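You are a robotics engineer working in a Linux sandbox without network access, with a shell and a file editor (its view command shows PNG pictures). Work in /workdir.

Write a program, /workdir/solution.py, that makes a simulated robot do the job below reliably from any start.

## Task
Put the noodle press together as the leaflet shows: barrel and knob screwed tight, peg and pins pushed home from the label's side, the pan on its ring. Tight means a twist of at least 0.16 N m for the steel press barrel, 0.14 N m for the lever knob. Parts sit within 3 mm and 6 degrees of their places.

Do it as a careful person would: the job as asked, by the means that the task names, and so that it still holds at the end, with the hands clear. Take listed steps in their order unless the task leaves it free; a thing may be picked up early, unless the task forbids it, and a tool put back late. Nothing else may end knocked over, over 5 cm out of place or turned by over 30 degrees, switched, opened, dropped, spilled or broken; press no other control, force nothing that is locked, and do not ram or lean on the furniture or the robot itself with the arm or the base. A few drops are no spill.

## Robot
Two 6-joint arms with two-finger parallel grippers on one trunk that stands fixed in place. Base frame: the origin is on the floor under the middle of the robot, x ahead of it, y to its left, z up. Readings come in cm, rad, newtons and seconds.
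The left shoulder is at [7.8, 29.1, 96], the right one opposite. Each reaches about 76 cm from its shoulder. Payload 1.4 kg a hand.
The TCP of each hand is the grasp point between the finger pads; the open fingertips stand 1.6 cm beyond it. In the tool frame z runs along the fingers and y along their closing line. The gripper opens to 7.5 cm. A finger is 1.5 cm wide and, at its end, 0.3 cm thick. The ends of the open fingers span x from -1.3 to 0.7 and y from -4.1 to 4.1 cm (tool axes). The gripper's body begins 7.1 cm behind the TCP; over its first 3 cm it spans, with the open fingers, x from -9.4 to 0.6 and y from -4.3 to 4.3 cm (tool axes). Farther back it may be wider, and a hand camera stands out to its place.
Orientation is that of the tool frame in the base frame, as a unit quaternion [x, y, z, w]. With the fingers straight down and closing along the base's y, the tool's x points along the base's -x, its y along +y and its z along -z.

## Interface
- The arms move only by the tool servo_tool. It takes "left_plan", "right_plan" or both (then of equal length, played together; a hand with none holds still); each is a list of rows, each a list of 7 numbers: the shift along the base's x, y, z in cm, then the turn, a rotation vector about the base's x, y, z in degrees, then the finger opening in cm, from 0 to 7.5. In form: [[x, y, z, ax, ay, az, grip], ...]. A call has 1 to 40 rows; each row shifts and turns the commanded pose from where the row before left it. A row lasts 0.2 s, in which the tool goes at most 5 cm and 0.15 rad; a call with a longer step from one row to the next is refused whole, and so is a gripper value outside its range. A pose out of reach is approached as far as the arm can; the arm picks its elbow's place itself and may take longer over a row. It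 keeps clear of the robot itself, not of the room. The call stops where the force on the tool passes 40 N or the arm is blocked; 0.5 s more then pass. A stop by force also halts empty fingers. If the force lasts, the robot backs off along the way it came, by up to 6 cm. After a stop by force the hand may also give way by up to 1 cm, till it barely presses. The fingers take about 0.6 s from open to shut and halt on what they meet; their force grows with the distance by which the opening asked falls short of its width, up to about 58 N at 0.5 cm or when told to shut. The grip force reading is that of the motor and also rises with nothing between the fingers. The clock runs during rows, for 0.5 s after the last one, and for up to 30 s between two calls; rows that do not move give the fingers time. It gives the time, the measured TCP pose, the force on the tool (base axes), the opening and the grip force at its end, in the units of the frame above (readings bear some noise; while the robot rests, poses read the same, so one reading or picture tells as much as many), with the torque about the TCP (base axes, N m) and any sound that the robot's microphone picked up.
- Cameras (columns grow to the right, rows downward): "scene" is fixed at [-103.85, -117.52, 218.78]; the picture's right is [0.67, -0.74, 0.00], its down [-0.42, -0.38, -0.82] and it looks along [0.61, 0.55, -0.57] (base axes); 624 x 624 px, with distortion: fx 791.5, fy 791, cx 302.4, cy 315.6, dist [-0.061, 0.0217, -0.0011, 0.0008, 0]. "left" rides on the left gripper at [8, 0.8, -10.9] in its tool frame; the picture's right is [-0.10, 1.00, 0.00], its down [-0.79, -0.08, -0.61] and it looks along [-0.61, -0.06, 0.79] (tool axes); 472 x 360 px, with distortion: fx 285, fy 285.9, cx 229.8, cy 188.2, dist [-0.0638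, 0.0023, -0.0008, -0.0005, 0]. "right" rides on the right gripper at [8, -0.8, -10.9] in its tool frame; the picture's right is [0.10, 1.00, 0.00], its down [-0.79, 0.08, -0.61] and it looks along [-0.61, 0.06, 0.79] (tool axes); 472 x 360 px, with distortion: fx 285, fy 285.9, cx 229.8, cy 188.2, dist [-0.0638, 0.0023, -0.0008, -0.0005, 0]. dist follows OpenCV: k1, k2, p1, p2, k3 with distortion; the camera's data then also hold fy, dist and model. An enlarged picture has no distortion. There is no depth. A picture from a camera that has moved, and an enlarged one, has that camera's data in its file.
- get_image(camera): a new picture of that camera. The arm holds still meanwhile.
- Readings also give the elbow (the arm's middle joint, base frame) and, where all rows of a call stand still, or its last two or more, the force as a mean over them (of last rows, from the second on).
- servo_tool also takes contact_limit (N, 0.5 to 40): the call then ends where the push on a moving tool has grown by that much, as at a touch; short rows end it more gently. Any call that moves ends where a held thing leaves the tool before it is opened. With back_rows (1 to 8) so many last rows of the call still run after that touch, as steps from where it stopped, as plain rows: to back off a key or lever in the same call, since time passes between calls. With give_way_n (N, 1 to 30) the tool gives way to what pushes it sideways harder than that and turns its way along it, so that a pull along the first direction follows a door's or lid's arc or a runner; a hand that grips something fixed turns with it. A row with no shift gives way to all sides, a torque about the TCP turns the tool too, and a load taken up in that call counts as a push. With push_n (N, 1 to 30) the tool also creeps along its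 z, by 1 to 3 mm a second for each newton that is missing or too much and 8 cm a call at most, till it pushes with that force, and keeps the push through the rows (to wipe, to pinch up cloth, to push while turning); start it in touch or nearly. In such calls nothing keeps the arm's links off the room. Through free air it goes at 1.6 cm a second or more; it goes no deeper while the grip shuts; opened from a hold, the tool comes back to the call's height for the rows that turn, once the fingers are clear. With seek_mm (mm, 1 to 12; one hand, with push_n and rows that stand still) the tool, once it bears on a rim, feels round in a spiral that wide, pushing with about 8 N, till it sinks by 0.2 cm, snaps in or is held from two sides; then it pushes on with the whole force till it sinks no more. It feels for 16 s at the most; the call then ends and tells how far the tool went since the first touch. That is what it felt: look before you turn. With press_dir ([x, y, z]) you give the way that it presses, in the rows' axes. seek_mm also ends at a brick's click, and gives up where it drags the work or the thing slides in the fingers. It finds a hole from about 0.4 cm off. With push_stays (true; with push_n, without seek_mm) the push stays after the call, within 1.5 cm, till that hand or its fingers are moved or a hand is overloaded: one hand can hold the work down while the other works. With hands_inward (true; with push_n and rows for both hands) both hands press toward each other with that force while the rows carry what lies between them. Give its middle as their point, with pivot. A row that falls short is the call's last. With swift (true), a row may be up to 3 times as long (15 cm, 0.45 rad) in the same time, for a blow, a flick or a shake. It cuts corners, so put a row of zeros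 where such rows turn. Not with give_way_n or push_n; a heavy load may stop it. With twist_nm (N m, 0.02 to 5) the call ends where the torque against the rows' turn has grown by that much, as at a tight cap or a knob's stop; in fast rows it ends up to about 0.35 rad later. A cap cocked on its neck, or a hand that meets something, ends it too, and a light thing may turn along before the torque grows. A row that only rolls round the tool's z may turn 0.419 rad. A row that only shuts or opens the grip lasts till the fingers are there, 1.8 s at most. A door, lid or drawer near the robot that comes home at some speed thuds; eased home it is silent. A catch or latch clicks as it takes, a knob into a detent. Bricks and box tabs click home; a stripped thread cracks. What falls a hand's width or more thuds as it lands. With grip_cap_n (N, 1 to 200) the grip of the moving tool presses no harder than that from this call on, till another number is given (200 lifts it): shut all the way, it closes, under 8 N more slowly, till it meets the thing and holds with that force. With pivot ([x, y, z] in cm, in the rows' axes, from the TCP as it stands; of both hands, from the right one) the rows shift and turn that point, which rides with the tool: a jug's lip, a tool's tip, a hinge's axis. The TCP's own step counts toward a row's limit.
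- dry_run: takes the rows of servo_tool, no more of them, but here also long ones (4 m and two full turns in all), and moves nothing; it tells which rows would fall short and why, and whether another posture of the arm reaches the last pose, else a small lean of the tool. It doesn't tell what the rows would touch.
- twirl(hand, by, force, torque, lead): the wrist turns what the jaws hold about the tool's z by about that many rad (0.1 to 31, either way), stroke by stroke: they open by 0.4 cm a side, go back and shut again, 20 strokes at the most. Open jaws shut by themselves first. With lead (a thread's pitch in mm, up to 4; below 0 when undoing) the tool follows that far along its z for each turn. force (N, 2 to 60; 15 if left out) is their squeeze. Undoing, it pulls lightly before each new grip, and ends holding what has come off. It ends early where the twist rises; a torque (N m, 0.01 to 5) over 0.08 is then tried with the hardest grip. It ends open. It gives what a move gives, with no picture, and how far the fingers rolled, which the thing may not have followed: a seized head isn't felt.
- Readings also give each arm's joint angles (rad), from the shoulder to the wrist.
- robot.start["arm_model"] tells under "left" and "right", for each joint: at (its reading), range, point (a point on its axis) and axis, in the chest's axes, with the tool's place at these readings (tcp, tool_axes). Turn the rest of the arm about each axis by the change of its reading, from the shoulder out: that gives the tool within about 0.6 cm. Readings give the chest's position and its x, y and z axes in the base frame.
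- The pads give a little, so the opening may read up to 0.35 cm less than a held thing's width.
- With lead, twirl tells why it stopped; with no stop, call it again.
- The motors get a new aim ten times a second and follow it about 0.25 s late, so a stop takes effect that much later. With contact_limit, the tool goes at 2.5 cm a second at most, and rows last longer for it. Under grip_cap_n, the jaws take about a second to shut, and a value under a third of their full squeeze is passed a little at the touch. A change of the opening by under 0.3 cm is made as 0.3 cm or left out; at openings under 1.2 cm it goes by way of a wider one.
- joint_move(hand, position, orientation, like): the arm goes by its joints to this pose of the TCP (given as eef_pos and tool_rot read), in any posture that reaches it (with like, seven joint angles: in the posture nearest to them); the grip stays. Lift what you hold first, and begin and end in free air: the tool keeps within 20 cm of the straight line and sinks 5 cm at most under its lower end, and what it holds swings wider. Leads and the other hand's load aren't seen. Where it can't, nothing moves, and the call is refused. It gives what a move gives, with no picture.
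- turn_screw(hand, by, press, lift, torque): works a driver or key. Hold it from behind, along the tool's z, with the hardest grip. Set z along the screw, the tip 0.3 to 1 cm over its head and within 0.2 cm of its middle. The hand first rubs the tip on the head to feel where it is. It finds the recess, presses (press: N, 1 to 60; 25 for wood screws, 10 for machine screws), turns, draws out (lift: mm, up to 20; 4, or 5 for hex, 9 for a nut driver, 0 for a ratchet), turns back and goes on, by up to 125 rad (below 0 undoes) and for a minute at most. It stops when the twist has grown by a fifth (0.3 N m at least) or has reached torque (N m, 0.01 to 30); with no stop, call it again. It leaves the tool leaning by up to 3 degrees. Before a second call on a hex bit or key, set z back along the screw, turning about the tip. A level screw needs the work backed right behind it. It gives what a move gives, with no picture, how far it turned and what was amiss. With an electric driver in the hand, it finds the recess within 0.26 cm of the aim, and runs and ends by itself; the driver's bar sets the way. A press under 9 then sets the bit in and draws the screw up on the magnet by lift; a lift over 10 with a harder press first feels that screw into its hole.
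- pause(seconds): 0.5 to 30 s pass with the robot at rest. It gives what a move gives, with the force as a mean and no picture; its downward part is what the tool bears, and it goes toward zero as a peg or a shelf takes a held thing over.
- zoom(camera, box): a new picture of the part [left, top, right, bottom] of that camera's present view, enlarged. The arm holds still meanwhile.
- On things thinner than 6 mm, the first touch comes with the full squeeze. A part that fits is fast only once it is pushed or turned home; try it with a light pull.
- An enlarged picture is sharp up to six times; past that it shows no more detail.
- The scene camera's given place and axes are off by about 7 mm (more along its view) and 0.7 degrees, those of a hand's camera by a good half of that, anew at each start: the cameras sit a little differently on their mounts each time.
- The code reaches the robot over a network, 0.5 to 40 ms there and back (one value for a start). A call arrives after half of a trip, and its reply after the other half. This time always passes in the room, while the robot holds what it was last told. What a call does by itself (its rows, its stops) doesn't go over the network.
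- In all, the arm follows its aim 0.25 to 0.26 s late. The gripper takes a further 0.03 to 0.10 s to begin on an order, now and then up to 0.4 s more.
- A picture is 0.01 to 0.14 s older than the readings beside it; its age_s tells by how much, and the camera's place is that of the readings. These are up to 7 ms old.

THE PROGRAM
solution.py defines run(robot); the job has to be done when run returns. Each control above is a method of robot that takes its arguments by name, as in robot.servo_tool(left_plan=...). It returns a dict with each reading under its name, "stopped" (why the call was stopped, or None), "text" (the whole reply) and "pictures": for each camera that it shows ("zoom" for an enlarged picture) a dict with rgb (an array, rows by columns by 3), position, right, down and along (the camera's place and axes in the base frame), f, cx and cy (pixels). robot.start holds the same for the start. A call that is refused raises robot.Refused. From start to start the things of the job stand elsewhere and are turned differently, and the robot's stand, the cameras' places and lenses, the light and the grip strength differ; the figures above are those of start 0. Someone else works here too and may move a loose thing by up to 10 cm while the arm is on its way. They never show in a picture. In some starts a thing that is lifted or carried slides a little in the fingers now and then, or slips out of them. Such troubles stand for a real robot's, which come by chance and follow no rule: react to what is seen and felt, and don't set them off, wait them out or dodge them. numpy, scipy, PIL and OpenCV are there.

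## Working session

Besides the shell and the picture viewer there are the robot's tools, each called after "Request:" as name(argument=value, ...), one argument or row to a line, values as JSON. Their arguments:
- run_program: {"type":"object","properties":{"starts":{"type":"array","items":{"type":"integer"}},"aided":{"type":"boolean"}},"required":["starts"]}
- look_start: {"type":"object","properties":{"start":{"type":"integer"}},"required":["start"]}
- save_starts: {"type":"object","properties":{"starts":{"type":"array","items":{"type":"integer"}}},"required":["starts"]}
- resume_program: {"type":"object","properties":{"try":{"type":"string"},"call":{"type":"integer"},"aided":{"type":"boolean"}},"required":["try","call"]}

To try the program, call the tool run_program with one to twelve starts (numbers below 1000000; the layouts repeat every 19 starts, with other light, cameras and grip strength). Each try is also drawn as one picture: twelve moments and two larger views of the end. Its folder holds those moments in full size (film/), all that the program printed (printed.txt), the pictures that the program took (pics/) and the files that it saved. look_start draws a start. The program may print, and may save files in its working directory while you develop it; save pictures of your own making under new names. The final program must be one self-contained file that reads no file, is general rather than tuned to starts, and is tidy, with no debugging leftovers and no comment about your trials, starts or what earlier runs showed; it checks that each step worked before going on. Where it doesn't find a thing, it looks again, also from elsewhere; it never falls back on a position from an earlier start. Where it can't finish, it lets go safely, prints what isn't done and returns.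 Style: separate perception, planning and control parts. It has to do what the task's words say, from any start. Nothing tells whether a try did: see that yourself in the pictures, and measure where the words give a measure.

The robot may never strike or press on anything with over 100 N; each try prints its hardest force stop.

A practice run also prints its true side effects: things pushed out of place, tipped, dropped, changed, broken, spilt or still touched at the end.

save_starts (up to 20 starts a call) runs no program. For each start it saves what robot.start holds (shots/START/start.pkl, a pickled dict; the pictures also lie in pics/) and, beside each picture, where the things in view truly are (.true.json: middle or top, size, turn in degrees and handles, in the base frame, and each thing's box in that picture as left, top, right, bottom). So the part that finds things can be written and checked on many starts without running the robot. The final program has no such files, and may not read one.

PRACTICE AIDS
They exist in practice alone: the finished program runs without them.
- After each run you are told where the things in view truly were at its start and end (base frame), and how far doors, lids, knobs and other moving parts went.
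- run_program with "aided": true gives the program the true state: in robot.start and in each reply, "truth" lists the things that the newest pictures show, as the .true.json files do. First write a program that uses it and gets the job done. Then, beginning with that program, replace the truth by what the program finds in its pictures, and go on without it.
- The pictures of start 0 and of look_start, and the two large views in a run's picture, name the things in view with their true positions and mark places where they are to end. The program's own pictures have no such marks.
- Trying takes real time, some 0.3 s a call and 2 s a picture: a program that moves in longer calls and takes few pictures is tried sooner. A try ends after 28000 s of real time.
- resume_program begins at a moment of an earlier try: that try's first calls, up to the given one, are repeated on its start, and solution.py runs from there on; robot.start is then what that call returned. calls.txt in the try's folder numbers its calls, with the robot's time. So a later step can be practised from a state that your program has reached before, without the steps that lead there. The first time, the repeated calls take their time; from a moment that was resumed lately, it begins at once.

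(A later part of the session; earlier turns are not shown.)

```bash
cd /workdir && sed -n 300,600p src/e_plan.py
```

```text
        self.body, self.arm, self.grasp, self.width, self.cost, self.spot = body, arm, grasp, width, cost, spot


class Planner:
    def __init__(self, room, arms):
        self.room, self.arms = room, arms
        self.random = np.random.default_rng(0)
        self.known_grasps = {}

    def space(self, arm, width, but=(), other=None, load=False, unseen=True):
        """The other arm is taken to be at the given joint angles; if there are none, parked."""
        partner = self.arms[HANDS[1 - HANDS.index(arm.hand)]]
        riding = hand_balls(partner.width)
        if partner.held:
            skin = apply(partner.held.local(), partner.held.shape.skin)
            riding = np.vstack([riding, np.c_[skin, np.full(len(skin), 0.5)]])
        centres, radii = partner.calibration.balls(np.reshape(PARKED if other is None else other, (-1, 6)), riding)
        balls = centres.reshape(-1, 3), np.tile(radii, len(centres))
        carried = apply(arm.held.local(), arm.held.shape.skin) if load and arm.held else None
        unknown = [(UNSEEN, np.eye(4), 0.0)] if self.room.missing and unseen else []
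        return Space(arm, self.room.solids(but) + [(TRUNK, np.eye(4), 0.0)] + unknown, balls, width, carried)

    def path(self, arm, goal, other):
        space = self.space(arm, max(arm.width, arm.grip), other=other, load=True)
        try:
            return find_path(space, arm.joints(), goal, tries=120)
        except Stuck:
            return find_path(space, arm.joints(), goal, margin=1.2)

    def view(self, arm, points, distances=(15, 30), shun=(), but=(), other=None, lowest=12, roam=False):
        """Joint angles from which the arm's camera sees the points, across the shunned directions."""
        n, target = 8000, points.mean(0)
        rise, side = self.random.uniform(lowest, 80, n) * DEG, self.random.uniform(0, 2 * np.pi, n)
        out = np.c_[np.cos(rise) * np.cos(side), np.cos(rise) * np.sin(side), np.sin(rise)]
        distance = self.random.uniform(*distances, n)
        bearing = self.random.uniform((-0.25, -0.36, 1), (0.25, -0.2, 1), (n, 3))
        cameras = np.tile(np.eye(4), (n, 1, 1))
        cameras[:, :3, :3] = basis(-out, self.random.normal(size=(n, 3))) @ np.swapaxes(basis(bearing, X), 1, 2)
        cameras[:, :3, 3] = target + distance[:, None] * out
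        space = self.space(arm, arm.width, other=other)
        q = space.joints(cameras @ inv(arm.camera))
        costs = distance / 30 + 0.25 * np.abs(q - arm.joints()).max(1) + sum(1.5 * (out @ u) ** 2 for u in shun)
        if roam:
            costs -= 0.6 * np.minimum(np.abs(q - arm.joints())[:, 3:], 1.3).sum(1)
        order = np.flatnonzero(space.room(q) > 0.1)
        order = order[np.argsort(costs[order])][:500]
        order = order[space.gaps(q[order]) > FREE + 0.4][:40]
        solids = [(b.shape, b.pose()) for b in self.room.bodies if b not in but and not isinstance(b.carrier, Arm)]
        for i in order:
            costs[i] += 3 * hidden_from(cameras[i, :3, 3], points, solids, [space.other]).mean()
        if not len(order):
            raise Stuck("no view for the %s camera" % arm.hand)
        return q[order[costs[order].argmin()]]

    def survey(self, arm, points, count):
        """Joint angles of views that together show points on the bench from several sides."""
        space = self.space(arm, 0)
        q = self.random.uniform((-0.7, -0.6, 0.6, -1.3, 0.6, -1.7), (1.2, 1.0, 2.3, 1.4, 2.5, 1.7), (40000, 6))
        cameras = arm.calibration.forward(q) @ arm.camera
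        q = q[(cameras[:, 2, 2] < -0.6) & (cameras[:, 2, 3] > BENCH + 24) & (cameras[:, 2, 3] < BENCH + 52)][:2500]
        q = q[space.gaps(q) > FREE + 0.4][:700]
        cameras = arm.calibration.forward(q) @ arm.camera
        rays = points - cameras[:, None, :3, 3]
        ranges = norm(rays)
        rays /= ranges[..., None]
        u, v, w = np.moveaxis(rays @ cameras[:, :3, :3], -1, 0)
        worth = (np.abs(u) < 0.74 * w) & (v > -0.58 * w) & (v < 0.3 * w) & (np.abs(u) > 0.7 * (v + 0.16 * w))
        worth = worth * np.clip(45 / ranges, 0, 1) ** 2 * np.clip(-2.5 * rays[..., 2] - 0.9, 0, 1)
        chosen, novelty = [], np.ones(worth.shape)
        for _ in range(count):
            i = (worth * novelty).sum(1).argmax()
            novelty *= 1 - worth[i] * (0.45 + 0.55 * np.exp(-norm(rays - rays[i]) ** 2 / 0.15))
            chosen.append(q[i])
        tour = [arm.joints()]
        while chosen:
            tour.append(chosen.pop(int(norm(np.array(chosen) - tour[-1]).argmin())))
        return tour[1:]

    def grasps(self, kind, pose):
        down = np.round(-pose[2, :3] * 4) / 4
        key = (kind, *down)
        if key not in self.known_grasps:
            self.known_grasps[key] = Grasps(kind, -Z if down[2] < -0.9 else -pose[2, :3])
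        return self.known_grasps[key]

    def costs(self, arm, ways, widths, but=(), snug=False):
        """Costs of ways for open fingers; snug fingers are open by just enough to let go."""
        costs = np.full(len(ways), np.inf)
        for width in set(widths):
            space = self.space(arm, width + 0.7 if snug else opening(width), but)
            costs[widths == width] = way_costs(space, ways[widths == width])
        return costs

    def pick_costs(self, arm, body, pose, grasps):
        return grasps.costs + self.costs(arm, bench_ways(pose @ grasps.poses), grasps.widths, [body])

    def seat_costs(self, arm, step, body, poses, widths, stand):
        """Costs of taking a part into the press, for each grasp and each of the part's like turns."""
        held = (SYMMETRY[step.kind][None] @ poses[:, None]).reshape(-1, 4, 4)
        ways = (stand @ step.way)[None] @ held[:, None]
        ways = np.concatenate([ways, backed(ways[:, -1:], 3.5)], 1)
        costs = self.costs(arm, ways, np.repeat(widths, len(SYMMETRY[step.kind])), [body], snug=True)
        if step.kind in SCREWED:
            costs += np.nan_to_num(2 - SIDE[arm.hand] * arm.calibration.inverse(ways[:, 1])[:, 5])
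        return costs.reshape(len(poses), -1)

    def roll_range(self, arm, tool, width, but):
        """How far the tool can roll back and on about its own z."""
        angles, space = np.arange(-45, 46) * 0.1, self.space(arm, width, but)
        q = space.joints(np.array([tool @ turn(Z, a) for a in angles]))
        good = space.room(q) > 0.1
        good[good] = space.gaps(q[good]) > FINE
        good[1:] &= np.abs(np.diff(np.nan_to_num(q), axis=0)).max(1) < 0.5
        return -0.1 * np.cumprod(good[44::-1]).sum(), 0.1 * np.cumprod(good[46:]).sum()

    def backing(self, arm, step, other):
        """A tool pose with the fingertips on the far face, either side of a pin, and their point of touch."""
        stand, options = self.room.stand.pose(), []
        far = step.seat[:3, 3] * (1, -1, 1)
        for spin, tilt in itertools.product(np.arange(0, 360, 15) * DEG, np.arange(-50, 51, 10) * DEG):
            touch = np.array([0.8 * np.clip(-6 * tilt, -1, 1), 0, 1.6])
            options.append((stand @ shift(*far) @ turn(Y, spin) @ turn(X, np.pi / 2) @ turn(Y, tilt) @ shift(*-touch), touch))
        tools, inward = np.array([tool for tool, _ in options]), stand[:3, :3] @ step.inward
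        space = self.space(arm, STRADDLE, other=other)
        costs = way_costs(space, np.stack([moved(tools, d * inward) for d in (4.0, 2.0, 0.7)], 1))
        for i in np.flatnonzero(np.isfinite(costs)):
            arms = jacobian(arm.hand, space.joints(tools[i]), options[i][1])[:3].T @ inward
            costs[i] += 0.1 * norm(arms[3:])
        if not np.isfinite(costs.min()):
            raise Stuck("no room to back the press")
        return options[costs.argmin()]

    def direct(self, body, step):
        """The best way to take a part from where it lies straight into the press, or None."""
        best, grasps = None, self.grasps(body.kind, body.pose())
        for arm in self.arms.values():
            costs = self.pick_costs(arm, body, body.pose(), grasps) + step.liking(grasps.poses, grasps.widths)
            few = np.argsort(costs)[:min(np.isfinite(costs).sum(), 1200 // len(SYMMETRY[step.kind]))]
            if len(few):
                costs = costs[few] + self.seat_costs(arm, step, body, grasps.poses[few], grasps.widths[few],
                                                     self.room.stand.pose()).min(1)
                i = few[costs.argmin()]
                if costs.min() < (best.cost if best else np.inf):
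                    best = Transfer(body, arm, grasps.poses[i], grasps.widths[i], costs.min())
        return best

    def blockers(self, body):
        """The loose parts that lie in the way of the best grasp of a part."""
        grasps = self.grasps(body.kind, body.pose())
        near = [b for b in self.room.loose() if b is not body and norm(b.middle() - body.middle()) < 18 + b.shape.radius]
        ways, options = bench_ways(body.pose() @ grasps.poses), []
        for arm in self.arms.values():
            costs = grasps.costs + self.costs(arm, ways, grasps.widths, [body] + near)
            few = np.argsort(costs)[:min(np.isfinite(costs).sum(), 60)]
            hits = {b: np.isinf(self.costs(arm, ways[few], grasps.widths[few], [body] + [o for o in near if o is not b]))
                    for b in near}
            for k, i in enumerate(few):
                blocking = [b for b in near if hits[b][k]]
                options.append((costs[i] + 3 * len(blocking), blocking))
        return min(options, key=lambda o: o[0], default=(0, []))[1]

    def spots(self, body, keep_out, shunned):
        """Free poses for a part on the bench, and a cost for each."""
        count = {"barrel": 1, "knob": 1, "die": 2, "pan": 16, "lever": 16, "pin": 16, "peg": 16}.get(body.kind, 8)
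        period = {"die": np.pi / 3, "plunger": np.pi, "upright": np.pi, "head": np.pi}.get(body.kind, 2 * np.pi)
        grid = self.room.bench[self.random.permutation(len(self.room.bench))[:3000 // max(count, 4)]]
        places = np.array([(*xy, k * period / count) for xy in grid for k in range(count)])
        poses = bench_poses(places) @ rest_poses(body.kind)[0] @ shift(*-body.shape.middle[:2], 0)
        skin = body.shape.skin[np.unique(np.round(body.shape.skin[:, :2] / 1.5), axis=0, return_index=True)[1]]
        points = skin @ np.swapaxes(poses[:, :3, :3], 1, 2) + poses[:, None, :3, 3]
        taken = [apply(b.pose(), b.shape.skin)[:, :2] for b in self.room.bodies if b is not body]
        gaps = cKDTree(np.vstack(taken + [self.room.off_bench])).query(points[..., :2], distance_upper_bound=8)[0].min(1)
        good = np.flatnonzero(gaps > 2.8)
        room = footprint_gaps(keep_out, points[good].reshape(-1, 3)).min(0).reshape(len(good), -1).min(1, initial=9)
        for other in shunned:
            room[norm(points[good, :, :2] - other.middle()[:2]).min(1, initial=99) < 12] = 0
        good, room = good[room > 3.0], room[room > 3.0]
        return poses[good], 3 / np.minimum(gaps[good], 8) + 3 / room

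    def relay(self, body, step, keep_out, shunned=()):
        """The best way to put a part down elsewhere, so that it can go into the press from there."""
        spots, spot_costs = self.spots(body, keep_out, shunned)

        def prospects(arm, grasps, costs):
            few = np.argsort(costs)[:min(np.isfinite(costs).sum(), 40)]
            space = self.space(arm, 0)
            room = space.room(space.joints(bench_ways(spots[:, None] @ grasps.poses[few])[..., (0, 2, 3), :, :])).min(-1)
            return few, costs[few], np.where(room > ROOM, costs[few] + 0.15 / np.clip(room, ROOM, 0.4), np.inf)

        def checked(arms, grasps, spot):
            options = []
            for arm, (few, costs, rough) in arms.items():
                top = np.argsort(rough[spot])[:min(np.isfinite(rough[spot]).sum(), 8)]
                ways = bench_ways(spots[spot] @ grasps.poses[few[top]])
                found = costs[top] + self.costs(arm, ways, grasps.widths[few[top]], [body])
                options += [(cost, arm, i) for cost, i in zip(found, few[top])]
            return min(options, key=lambda o: o[0], default=(np.inf, None, None))

        now, later = self.grasps(body.kind, body.pose()), self.grasps(body.kind, np.eye(4))
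        puts = {arm: prospects(arm, now, self.pick_costs(arm, body, body.pose(), now)) for arm in self.arms.values()}
        takes = {arm: prospects(arm, later, self.work_costs(arm, step)) for arm in self.arms.values()}
        put, take = (np.min([p[2].min(1, initial=np.inf) for p in side.values()], 0) for side in (puts, takes))
        idle = 30 + norm(spots[:, :2, 3] - (38, 10)) / 4
        rough, best = spot_costs + put + np.minimum(take, idle), None
        for spot in np.argsort(rough)[:min(np.isfinite(rough).sum(), 60)]:
            if best and best.cost < rough[spot] + 0.4:
                break
            cost, arm, i = checked(puts, now, spot)
            cost += spot_costs[spot] + min(checked(takes, later, spot)[0], idle[spot])
            if cost < (best.cost if best else np.inf):
                best = Transfer(body, arm, now.poses[i], now.widths[i], cost, spots[spot])
        return best

    def work_costs(self, arm, step):
        """What each grasp costs at the press, as that will stand when the step's turn comes."""
        stand = self.room.stand.pose()
        if norm(place_of(stand)[:2] - WORK_POSE[:2]) > 4 or abs(wrap(yaw_of(stand) - WORK_POSE[2])) > 0.2:
            stand = on_bench(*WORK_POSE)
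        press = Room()
        press.missing = []
        earlier = [(s.kind, stand @ s.seat) for s in STEPS[:STEPS.index(step)]]
        press.obstacles = [(SHAPES[kind], pose, 0.0) for kind, pose in [("stand", stand)] + earlier]
        grasps = self.grasps(step.kind, np.eye(4))
        costs = grasps.costs + step.liking(grasps.poses, grasps.widths)
        few = np.flatnonzero(np.isfinite(costs))
        costs[few] += Planner(press, self.arms).seat_costs(arm, step, None, grasps.poses[few], grasps.widths[few],
                                                           stand).min(1)
        return costs

    def strokes(self, places, first_only=False):
        """Split a route of the stand into stretches, each within reach of one grasp."""
        grasps = self.grasps("stand", np.eye(4))
        usable = np.flatnonzero(grasps.poses[:, 2, 2] < -0.6)
        tools = bench_poses(places)[:, None] @ grasps.poses[usable]
        options = []
        for arm in self.arms.values():
            space = self.space(arm, 0)
            q = space.joints(tools)
            fits = space.room(q) > 0.13
            ends = fits & (space.room(space.joints(backed(tools, 5.5))) > ROOM)
            options += [(arm, i, fits[:, k], ends[:, k]) for k, i in enumerate(usable) if ends[:, k].any()]
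        strokes, at = [], 0
        while at < len(places) - 1:
            reach = []
            for arm, i, fits, ends in options:
                run = np.flatnonzero(np.cumprod(fits[at:]) * ends[at:] * ends[at])
                if len(run) and run[-1] > 0:
                    reach.append((run[-1] - 6 * grasps.costs[i], at + run[-1], arm, i))
            for _, end, arm, i in sorted(reach, key=lambda r: -r[0]):
                way = bench_poses(places[at:end + 1]) @ grasps.poses[i]
                way = np.concatenate([backed(way[:1], 5.5), way, backed(way[-1:], 5.5)])
                space = self.space(arm, opening(grasps.widths[i]), [self.room.stand] + self.room.loose() * (not first_only))
                if space.gaps(space.joints(way)).min() > 0.8:
                    strokes.append((Transfer(self.room.stand, arm, grasps.poses[i], grasps.widths[i], 0), places[at:end + 1]))
                    break
            else:
                return None
            at = len(places) if first_only else end
        return strokes

    def stand_route(self):
        """The cheapest route of the stand to its working pose, and the parts that lie in its way."""
        start = place_of(self.room.stand.pose())
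        fixed = np.vstack([apply(b.pose(), b.shape.skin)[:, :2] for b in self.room.bodies if b.kind in FIXTURES]
                          + [self.room.off_bench + 5 * unit(self.room.off_bench - WORK_POSE[:2])])
        fixed = fixed[norm(fixed - (46, 22)) < 38]
        fixed = fixed[np.unique(np.round(fixed / 1.5), axis=0, return_index=True)[1]]
        parts = {b: apply(b.pose(), b.shape.skin[::3]) for b in self.room.loose()}
        berth = min(2.0, footprint_gaps(start[None], fixed).min(initial=9) - 0.3)
        swing = wrap(WORK_POSE[2] - start[2])
        routes = []
        for _ in range(400):
            end = np.r_[WORK_POSE[:2], start[2] + (swing if self.random.random() < 0.8 else swing - np.sign(swing) * 2 * np.pi)]
            shares = np.sort(self.random.uniform(-0.3, 1.3, (2, 3)).clip(0, 1), 0)
            aside = np.r_[self.random.normal(size=2) * self.random.uniform(0, 7), 0]
            corners = np.vstack([start, start + shares * (end - start) + aside, end])
            lengths = norm(np.diff(corners, axis=0) * (1, 1, 15))
            places = np.vstack([start] + [np.linspace(a, b, 2 + int(n / 1.5))[1:]
                                          for a, b, n in zip(corners, corners[1:], lengths)])
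            if footprint_gaps(places, fixed).min(initial=9) > berth:
                gaps = {b: footprint_gaps(places, points).min(1) for b, points in parts.items()}
                blocking = [b for b, g in gaps.items() if g.min() < min(2.5 + (b.kind == "upright"), g[0] - 0.2)]
                routes.append((len(blocking) + lengths.sum() / 25, places, blocking))
        best = None
        for cost, places, blocking in sorted(routes, key=lambda r: r[0])[:40]:
            if best is None or cost + 0.7 < best[0]:
                strokes = self.strokes(places)
                if strokes and (best is None or cost + 0.7 * len(strokes) < best[0]):
                    best = cost + 0.7 * len(strokes), places, blocking
        if best is None:
            raise Stuck("no route for the stand")
        return best[1:]
```

```bash
cd /workdir && cat src/f_control.py; cat dev/hooks.py dev/exp1.py dev/build.py dev/sub.py dev/fake.py dev/truth.py
```

```text
# ======================================================================================
# Control
# ======================================================================================

STIFFNESS = np.array([80.0, 80.0, 80.0, 10.0, 10.0, 10.0])
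DEAD_BAND = np.array([0.006, 0.020, 0.014, 0.016, 0.016, 0.011])
JOINT_SETS = np.array(list(itertools.product((0.0, 1.0), repeat=6)))[1:]


class Arm:
    """One arm's state. Each joint trails its aim by a bias and, either way, by its friction."""

    def __init__(self, hand, reply):
        self.hand, self.calibration = hand, Calibration(hand)
        self.bias, self.friction, self.heading = np.zeros(6), DEAD_BAND.copy(), np.zeros(6)
        self.grip, self.aim, self.pressing = 7.5, None, np.zeros(6)
        self.held, self.held_width, self.weight = None, 0.0, 0.0
        self.tool_read = self.read = self.width = self.stance = None
        self.note(reply)
        self.camera = inv(forward(hand, self.read)) @ camera_pose(reply["pictures"][hand])

    def note(self, reply):
        hand = self.hand
        tool = frame(Rotation.from_quat(reply[hand + "_tool_rot"]).as_matrix(), reply[hand + "_eef_pos"])
        self.width, self.torque = reply[hand + "_grip_width"], np.array(reply[hand + "_torque"])
        self.force = np.array(reply.get(hand + "_mean force", reply[hand + "_contact_force"]))
        read, trust = np.delete(reply[hand + "_joint angles"], 2), np.repeat([0.07, 1.0], 3)
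        slopes = jacobian(hand, read) * trust[:, None]
        miss = pose_error(forward(hand, read), tool) * trust
        self.read, self.tool_read = read + np.linalg.solve(slopes.T @ slopes + 0.7 * np.eye(6), slopes.T @ miss), tool
        if self.aim is None:
            self.aim = self.read.copy()
        self.stance = Stance(self.calibration, self.read, self.strain(), self.width)

    def strain(self):
        return np.clip(2 * (self.aim - self.read - self.bias) / self.friction, -1, 1)

    def joints(self):
        return self.stance.joints()

    def tool(self):
        return self.calibration.forward(self.joints())

    def yield_to(self, q, force, torque=np.zeros(3), point=np.zeros(3)):
        """How far the aims have to lead for the tool to exert a force (N) and torque (N m)."""
        return jacobian(self.hand, q, point).T @ np.r_[np.asarray(force) / 100, torque] / STIFFNESS

    def wrench(self, force, point):
        """A force at a point on the tool, as a force and a torque about the TCP."""
        return np.r_[force, np.cross(self.tool()[:3, :3] @ point, force) / 100]

    def lead(self, q):
        """What the aims need beyond friction to keep the arm at q with its load."""
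        if self.held is None:
            return self.bias
        middle = apply(self.held.local(), self.held.shape.middle)
        return self.bias + self.yield_to(q, self.weight * Z, point=middle)

    def aims_along(self, path, wrenches=np.zeros(6)):
        """Aims for rows of true joint angles and of wrenches; a joint that need not move keeps its aim."""
        aims, aim, reached = [], self.aim - self.pressing, self.joints()
        wrenches = np.broadcast_to(wrenches, np.shape(path))
        self.heading = np.zeros(6)
        for i, q in enumerate(path):
            ahead = path[min(i + 2, len(path) - 1)] - reached
            moves = (np.abs(ahead) > 0.0012) | (self.heading * (q - reached) > 0)
            self.heading = np.where(moves, np.sign(np.where(np.abs(q - reached) > 0.002, q - reached, ahead)), self.heading)
            wanted = self.calibration.read_joints(q, self.heading) + self.lead(q) + self.friction * self.heading
            aim, reached = np.where(moves, wanted, aim), np.where(moves, q, reached)
            self.pressing = self.yield_to(q, wrenches[i, :3], wrenches[i, 3:]) if wrenches[i].any() else np.zeros(6)
            aims.append(aim + self.pressing)
        return np.array(aims)

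    def learn(self, before):
        """After a move through free air, correct bias and friction by how far the joints trail."""
        trail = self.aim - self.read - self.lead(self.joints()) - self.friction * self.heading
        stuck = np.abs(self.read - before) < 0.0015
        trail = np.clip(trail + 0.002 * stuck * self.heading, -0.02, 0.02) * np.abs(self.heading)
        self.bias = np.clip(self.bias + 0.45 * trail, -3 * DEAD_BAND, 3 * DEAD_BAND)
        self.friction = np.clip(self.friction + 0.15 * trail * self.heading, 0.4 * DEAD_BAND, 2 * DEAD_BAND)

    def rest_aim(self):
        return self.read + self.lead(self.joints())


def rows_between(a, b, grip):
    step = pose_error(a, b)
    count = int(max(norm(step[:3]) / 4.8, norm(step[3:]) / 0.145)) + 1
    return [[*map(float, step[:3] / count), *map(float, step[3:] / count / DEG), float(grip)]] * count


def paced(hand, corners, speed):
    """Joint angles for each row along a path that slows down at its corners."""
    path = []
    for a, b in zip(corners, corners[1:]):
        tools = forward(hand, np.linspace(a, b, 9))
        steps = np.array([pose_error(s, t) for s, t in zip(tools, tools[1:])])
        rows = max(8 * norm(steps[:, :3]).max() / 4.0, 8 * norm(steps[:, 3:]).max() / 0.125, np.abs(b - a).max() / 0.12)
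        count = int(rows / speed + 2.5)
        pace = np.minimum(np.minimum(np.arange(count), np.arange(count)[::-1]) + 1, 3)
        path += list(a + np.outer(np.cumsum(pace) / pace.sum(), b - a))


class Rig:
    """The robot: both arms and the cameras."""

    def __init__(self, robot):
        self.robot = robot
        self.arms = {hand: Arm(hand, robot.start) for hand in HANDS}
        self.scene_mount = Unknown(spread6((0.8, 0.8, 1.5), 0.8))

    def other(self, arm):
        return self.arms[HANDS[1 - HANDS.index(arm.hand)]]

    def note(self, reply):
        for arm in self.arms.values():
            arm.note(reply)

    def as_picture(self, data, camera):
        stances = {hand: arm.stance for hand, arm in self.arms.items()}
        if camera == "scene":
            return Picture(data, camera, stances, self.scene_mount)
        arm = self.arms[camera]
        return Picture(data, camera, stances, arm.calibration.mount, forward(camera, arm.read))

    def picture(self, camera, box=None):
        if box is None:
            reply, name = self.robot.get_image(camera=camera), camera
        else:
            reply, name = self.robot.zoom(camera=camera, box=[int(v) for v in box]), "zoom"
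        return self.as_picture(reply["pictures"][name], camera)

    def play(self, aims, rest=0, **stops):
        """Send rows of joint aims to one arm or both. A stop raises Stuck."""
        plans = {}
        for arm, joints in aims.items():
            joints = np.clip(np.vstack([arm.aim, joints]), JOINT_LOW + 0.005, JOINT_HIGH - 0.005)
            tools, arm.aim = forward(arm.hand, joints), joints[-1]
            plans[arm] = [row for a, b in zip(tools, tools[1:]) for row in rows_between(a, b, arm.grip)]
        length = max(len(rows) for rows in plans.values()) + rest
        for arm, rows in plans.items():
            rows += [[0.0] * 6 + [float(arm.grip)]] * (length - len(rows))
        for i in range(0, length, 40):
            reply = self.robot.servo_tool(**{arm.hand + "_plan": rows[i:i + 40] for arm, rows in plans.items()}, **stops)
            self.note(reply)
            if reply["stopped"]:
                for arm in plans:
                    arm.aim, arm.pressing = arm.read.copy(), np.zeros(6)
                raise Stuck(str(reply["stopped"]))

    def follow(self, paths, free=True):
        """Move along rows of true joint angles; free says that nothing is being touched."""
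        before = {arm: arm.read for arm in paths}
        self.play({arm: arm.aims_along(path) for arm, path in paths.items()}, rest=int(free))
        for arm in paths if free else ():
            arm.learn(before[arm])

    def travel(self, arm, corners):
        self.follow({arm: paced(arm.hand, corners, 0.75 if arm.held else 1.0)})

    def line(self, arm, targets, pace=1.2):
        """True joint angles along straight lines of the tool, at most pace cm a row."""
        tools = [arm.tool()]
        for target in targets:
            step = pose_error(tools[-1], target)
            count = int(max(norm(step[:3]), 15 * norm(step[3:])) / pace + 1.5)
            t = np.arange(1, count + 1) / count
            tools += [blend(tools[-1], target, share) for share in 0.6 * t + 0.2 * (1 - np.cos(np.pi * t))]
        path = arm.calibration.inverse(np.array(tools[1:]))
        if np.isnan(path).any():
            raise Stuck("out of the %s arm's reach" % arm.hand)
        return path

    def glide(self, arm, *targets, pace=1.2, free=True):
        self.follow({arm: self.line(arm, targets, pace)}, free)

    def settle(self, arm, target, point=np.zeros(3), within=0.1, angle=1.0, axis=Z, along=0.15, tries=8):
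        """Bring a point on the tool to its target by nudging the joints that help most."""
        scale = np.eye(6) / np.repeat([within, angle * DEG], 3)
        scale[:3, :3] += np.outer(axis, axis) * (1 / along - 1 / within)
        for attempt in range(tries + 1):
            miss = scale @ pose_error(arm.tool(), target, point)
            if norm(miss) < 1 + 0.07 * attempt or attempt == tries:
                return norm(miss)
            slopes = scale @ jacobian(arm.hand, arm.joints(), point) * JOINT_SETS[:, None]
            steps = np.linalg.pinv(slopes) @ miss
            jerks = (0.0025 + 0.0015 * (steps * arm.strain() <= 0)) * JOINT_SETS
            expected = norm(miss - (slopes @ steps[..., None])[..., 0]) ** 2 + ((slopes * jerks[:, None]) ** 2).sum((1, 2))
            expected += 3 * (np.abs(steps) < 0.0015).sum(1, where=JOINT_SETS > 0)
            goal = arm.joints() + steps[expected.argmin()]
            self.follow({arm: np.linspace(arm.joints(), goal, 2 + int(np.abs(steps[expected.argmin()]).max() / 0.03))[1:]})

    def press(self, moves, **stops):
        """Move along rows of true joint angles against something that takes the given wrenches."""
        self.play({arm: arm.aims_along(path, wrenches) for arm, (path, wrenches) in moves.items()}, rest=1, **stops)

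    def set_grip(self, arm, width):
        arm.grip = width
        self.play({arm: [arm.aim]})
        if width > 0 and abs(arm.width - width) > 0.4:
            self.play({arm: [arm.aim]}, rest=2)

    def relax(self, *arms):
        """Take the aims back to where the arms are, so that they press on nothing."""
        self.play({arm: np.linspace(arm.aim, arm.rest_aim(), 3 + int(np.abs(arm.aim - arm.read).max() / 0.05))[1:]
                   for arm in arms})
        for arm in arms:
            arm.pressing = np.zeros(6)
# ---- dev hooks
import pickle, time, json, traceback, os
np.set_printoptions(precision=2, suppress=True, linewidth=200)
exec(open('/workdir/dev/truth.py').read())
DEV=dict(n=0,calls=0,t0=time.time(),truth={})
def say(*w): print('[%d]'%DEV['calls'],*[(round(x,2) if isinstance(x,float) else x) for x in w],flush=True)
def draw(pic,bodies,im=None,col=(0,255,255),k=1,others=None):
    im=cv2.resize(pic.rgb,None,fx=k,fy=k,interpolation=cv2.INTER_CUBIC) if im is None else im
    for b in bodies:
        v=pic.view_of(b); P,n=outline(pic,b.shape,v,[o for o in (others or bodies) if o is not b],300)
        for u in pic.project(apply(v,P)): cv2.circle(im,tuple(np.round(((u+.5)*k-.5)*16).astype(int)),8,col,-1,cv2.LINE_AA,4)
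    return im
_fit=fit
def fit(pictures,targets,bodies,*a,**k):
    r=_fit(pictures,targets,bodies,*a,**k)
    if not pictures or __import__('sys')._getframe(1).f_code.co_name=='find': return r
    ims=[draw(p,targets,others=bodies) for p in pictures[:3]]; H=max(i.shape[0] for i in ims)
    cv2.imwrite('fit_%04d_%s.jpg'%(DEV['calls'],targets[-1].kind),np.hstack([np.pad(i,((0,H-i.shape[0]),(0,0),(0,0))) for i in ims])[...,::-1],[1,92])
    return r
class Spy:
    def __init__(s,robot): s._r=robot; s.start=robot.start; s.Refused=robot.Refused
    def __getattr__(s,name):
        f=getattr(s._r,name)
        def g(**k):
            DEV['calls']+=1; r=f(**k); DEV['last']=r
            snd=[l for l in r['text'].split('\n') if any(w in l.lower() for w in('sound','heard','microph','reach'))]
            if snd or r.get('stopped'): say('!!',snd,r.get('stopped'))
            return r
        return g
def truth_room(job,things,noise=1.0):
    rng=np.random.default_rng(0); room=job.room; room.bodies.clear(); room.missing=[]
    for t in things:
        if t['name'] not in KIND: continue
        b=Body(KIND[t['name']],np.eye(4),np.ones(6)); stand_on_bench(b,moved(true_pose(t),noise*np.r_[rng.normal(size=2)*.2,0]),on_top(.3,2)); room.bodies.append(b)
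        if b.kind=='stand': room.stand=b
    g=np.array([(x,y) for x in np.arange(10,90,1.5) for y in np.arange(-60,90,1.5)]); ins=(g[:,0]>21)&(g[:,0]<73)&(g[:,1]>-42)&(g[:,1]<72)
    room.bench,room.off_bench=g[ins],g[~ins]
class _P(pickle.Pickler):
    def persistent_id(s,o):
        if isinstance(o,Spy): return 'robot'
        if isinstance(o,type) and o.__name__ in globals() and globals()[o.__name__] is o and o.__module__==Job.__module__: return 'class:'+o.__name__
        for k,v in SHAPES.items():
            if o is v: return 'shape:'+k
    def reducer_override(s,o):
        if type(o).__module__==Job.__module__ and not isinstance(o,type): return object.__new__,(type(o),),o.__dict__
        return NotImplemented
def checkpoint(job,name):
    job.planner.known_grasps={}
    with open('ck_%s.pkl'%name.replace(' ','_'),'wb') as f: _P(f).dump((DEV['calls'],job))
    say('CHECKPOINT',name,'real %.0f s'%(time.time()-DEV['t0']))
def restore(robot,path):
    class U(pickle.Unpickler):
        def persistent_load(s,p): return robot if p=='robot' else globals()[p[6:]] if p[0]=='c' else SHAPES[p[6:]]
    DEV['calls'],job=U(open(path,'rb')).load(); return job
def snap(job,name,cams=('left','right')):
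    ims=[job.rig.picture(c) for c in cams]
    cv2.imwrite('snap_%04d_%s.jpg'%(DEV['calls'],name.replace(' ','_')),np.hstack([p.rgb for p in ims])[...,::-1],[1,92])
def in_stand(job,v): return job.room.stand.pose()[:3,:3].T@v
def log_push(job,arm,goal,inward,depths,tip=np.zeros(3)):
    for d in depths:
        job.rig.glide(arm,moved(goal,d*inward),pace=0.4,free=False)
        e=pose_error(goal,arm.tool(),tip); say('aim %+.1f'%d,'at',in_stand(job,e[:3]),'deg',in_stand(job,e[3:])/DEG,'F',in_stand(job,arm.force),'w',arm.width)

_play=Rig.play
def _logged(s,aims,*a,**k):
    pre={m:(m.aim.copy(),m.read.copy(),m.bias.copy(),m.friction.copy()) for m in aims}
    try: return _play(s,aims,*a,**k)
    finally:
        with open('moves.pkl','ab') as f:
            for m,(a0,r0,b,fr) in pre.items(): pickle.dump(dict(call=DEV['calls'],hand=m.hand,who=[x.name for x in traceback.extract_stack()[-5:-1]],aim0=a0,read0=r0,aims=np.array(aims[m]),read=m.read.copy(),bias=b,friction=fr,pressing=m.pressing.copy(),held=m.held and m.held.kind,force=m.force,torque=m.torque,width=m.width),f)
Rig.play=_logged

def auto_restore(robot):
    """the newest checkpoint whose arms stand as robot.start has them"""
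    for f in sorted(glob.glob('/workdir/runs/*/ck_*.pkl'),reverse=True):
        if f.split('/')[3]<'017': break
        try: job=restore(robot,f)
        except Exception: continue
        if all(norm(job.arms[h].tool_read[:3,3]-robot.start[h+'_eef_pos'])<0.06 for h in HANDS): say('resumed',f); DEV['last']=robot.start; return job
    raise RuntimeError('no checkpoint')
def run(robot):
    robot=Spy(robot)
    try:
        if robot.start['time']>0: job=auto_restore(robot); upgrade(job)
        else:
            job=Job(robot); job.take_stock()
            say([(b.kind,place_of(b.pose()).round(2)) for b in job.room.bodies],job.room.missing)
            checkpoint(job,'cal')
        if not job.room.seated: job.persist(job.place_stand); checkpoint(job,'stand')
        for step in STEPS:
            if step.name not in job.room.seated: job.persist(job.install,step); checkpoint(job,step.name)
    except Exception: traceback.print_exc(limit=-3,file=__import__('sys').stdout)
    print('END',DEV['calls'],list(job.room.seated))
def upgrade(job):
    for a in job.arms.values():
        if not hasattr(a,'pressing'): a.pressing=np.zeros(6)
"""python3 dev/build.py [dev files...] : concatenates src (+ dev extras) into solution.py"""
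import glob,sys
src=''.join(open(f).read() for f in sorted(glob.glob('/workdir/src/*.py')))
for f in sys.argv[1:]: src+='\n\n'+(open(f).read() if f.endswith('.py') else f)
open('/workdir/solution.py','w').write(src); compile(src,'solution.py','exec'); print(len(src.split('\n')),'lines')
def sub(f,a,b,n=1):
    f=f if '/' in f else __import__('glob').glob('/workdir/src/%s*'%f)[0]
    s=open(f).read(); assert s.count(a)>=1,(f,a)
    if n==1: assert s.count(a)==1,(f,a,s.count(a))
    open(f,'w').write(s.replace(a,b))
def between(f,a,b,new):
    """replace from marker a up to (not including) marker b (None = end of file)"""
    f=f if '/' in f else __import__('glob').glob('/workdir/src/%s*'%f)[0]
    s=open(f).read(); assert s.count(a)==1,(f,a,s.count(a)); i=s.index(a); j=len(s) if b is None else s.index(b,i+1)
    open(f,'w').write(s[:i]+new+s[j:])
"""offline stand-in for the robot: ideal motion, no pictures; perception is patched out"""
class FakeRobot:
    Refused=RuntimeError
    def __init__(s,start):
        s.start=start; s.T={h:frame(Rotation.from_quat(start[h+'_tool_rot']).as_matrix(),start[h+'_eef_pos']) for h in HANDS}; s.w={h:7.5 for h in HANDS}; s.time=0; s.hold={}; s.calls=0; s.pics=0
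    def reply(s):
        r=dict(stopped=None,text='')
        for h in HANDS:
            T=s.T[h]; q=inverse(h,T); assert np.isfinite(q).all()
            r.update({h+'_tool_rot':Rotation.from_matrix(T[:3,:3]).as_quat(),h+'_eef_pos':T[:3,3].copy(),h+'_grip_width':s.w[h],h+'_torque':np.zeros(3),h+'_contact_force':np.zeros(3),h+'_joint angles':np.insert(q,2,0)})
        return r
    def servo_tool(s,**k):
        s.calls+=1
        for h in HANDS:
            rows=k.get(h+'_plan',[]); assert len(rows)<=40
            for r in rows:
                assert norm(np.array(r[:3]))<=5 and norm(np.array(r[3:6]))*DEG<=.15 and 0<=r[6]<=7.5,r
                T=s.T[h]; s.T[h]=frame(cv2.Rodrigues(np.array(r[3:6])*DEG)[0]@T[:3,:3],T[:3,3]+r[:3]); s.w[h]=max(r[6],s.hold.get(h,0))
        s.time+=.5+.2*max(len(k.get(h+'_plan',[])) for h in HANDS)
        return s.reply()
def fake_job(s,start=None):
    global DEAD_BAND,WEIGHTS
    DEAD_BAND=np.full(6,1e-6); WEIGHTS={}
    robot=FakeRobot(pickle.load(open(f'/workdir/shots/{s}/start.pkl','rb'))); job=Job(robot); truth_room(job,true_things(s),0)
    def pic(*a,**k): robot.pics+=1
    job.rig.picture=pic; grip=job.grip; let=job.let_go
    def g(t): robot.hold[t.arm.hand]=t.width; grip(t)
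    def l(arm,*a,**k): let(arm,*a,**k); robot.hold[arm.hand]=0
    job.grip=g; job.let_go=l
    return robot,job
def fit(pictures,targets,bodies,*a,**k): return {b:(.9,100) for b in targets}
Arm.learn=lambda s,b:None
"""truth helpers (dev only): poses of the things in my model frames"""
import json,glob,pickle
KIND={'noodle press stand':'stand','brass noodle die':'die','forked plunger':'plunger','press upright':'upright','head block':'head','press lever':'lever','long wooden peg':'peg','red-headed steel pin':'pin','small noodle pan':'pan','steel press barrel':'barrel','lever knob':'knob','pin rest':'rest','slotted block':'block'}
def true_things(s):
    seen={}
    for f in sorted(glob.glob(f'/workdir/shots/{s}/pics/*.true.json')):
        for t in json.load(open(f))['things']: seen[(t['name'],tuple(t.get('centre',t.get('top',[0]))))]=t
    return list(seen.values())
def true_pose(t):
    k=KIND[t['name']]; c=np.array(t['centre'],float); R=turn(Z,t['yaw']*DEG)
    if k in('pin','peg'):
        mid=apply(np.eye(4),SHAPES[k].middle); return shift(*c)@R@turn(X,-t['tilt']*DEG)@shift(*-mid)
    if k=='pan': return shift(*c)@R@shift(0,3.5,-2)
    return shift(*c)@R@shift(0,0,-t['size'][2]/2)
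def layout(s): return [(KIND[t['name']],true_pose(t)) for t in true_things(s) if t['name'] in KIND]
```

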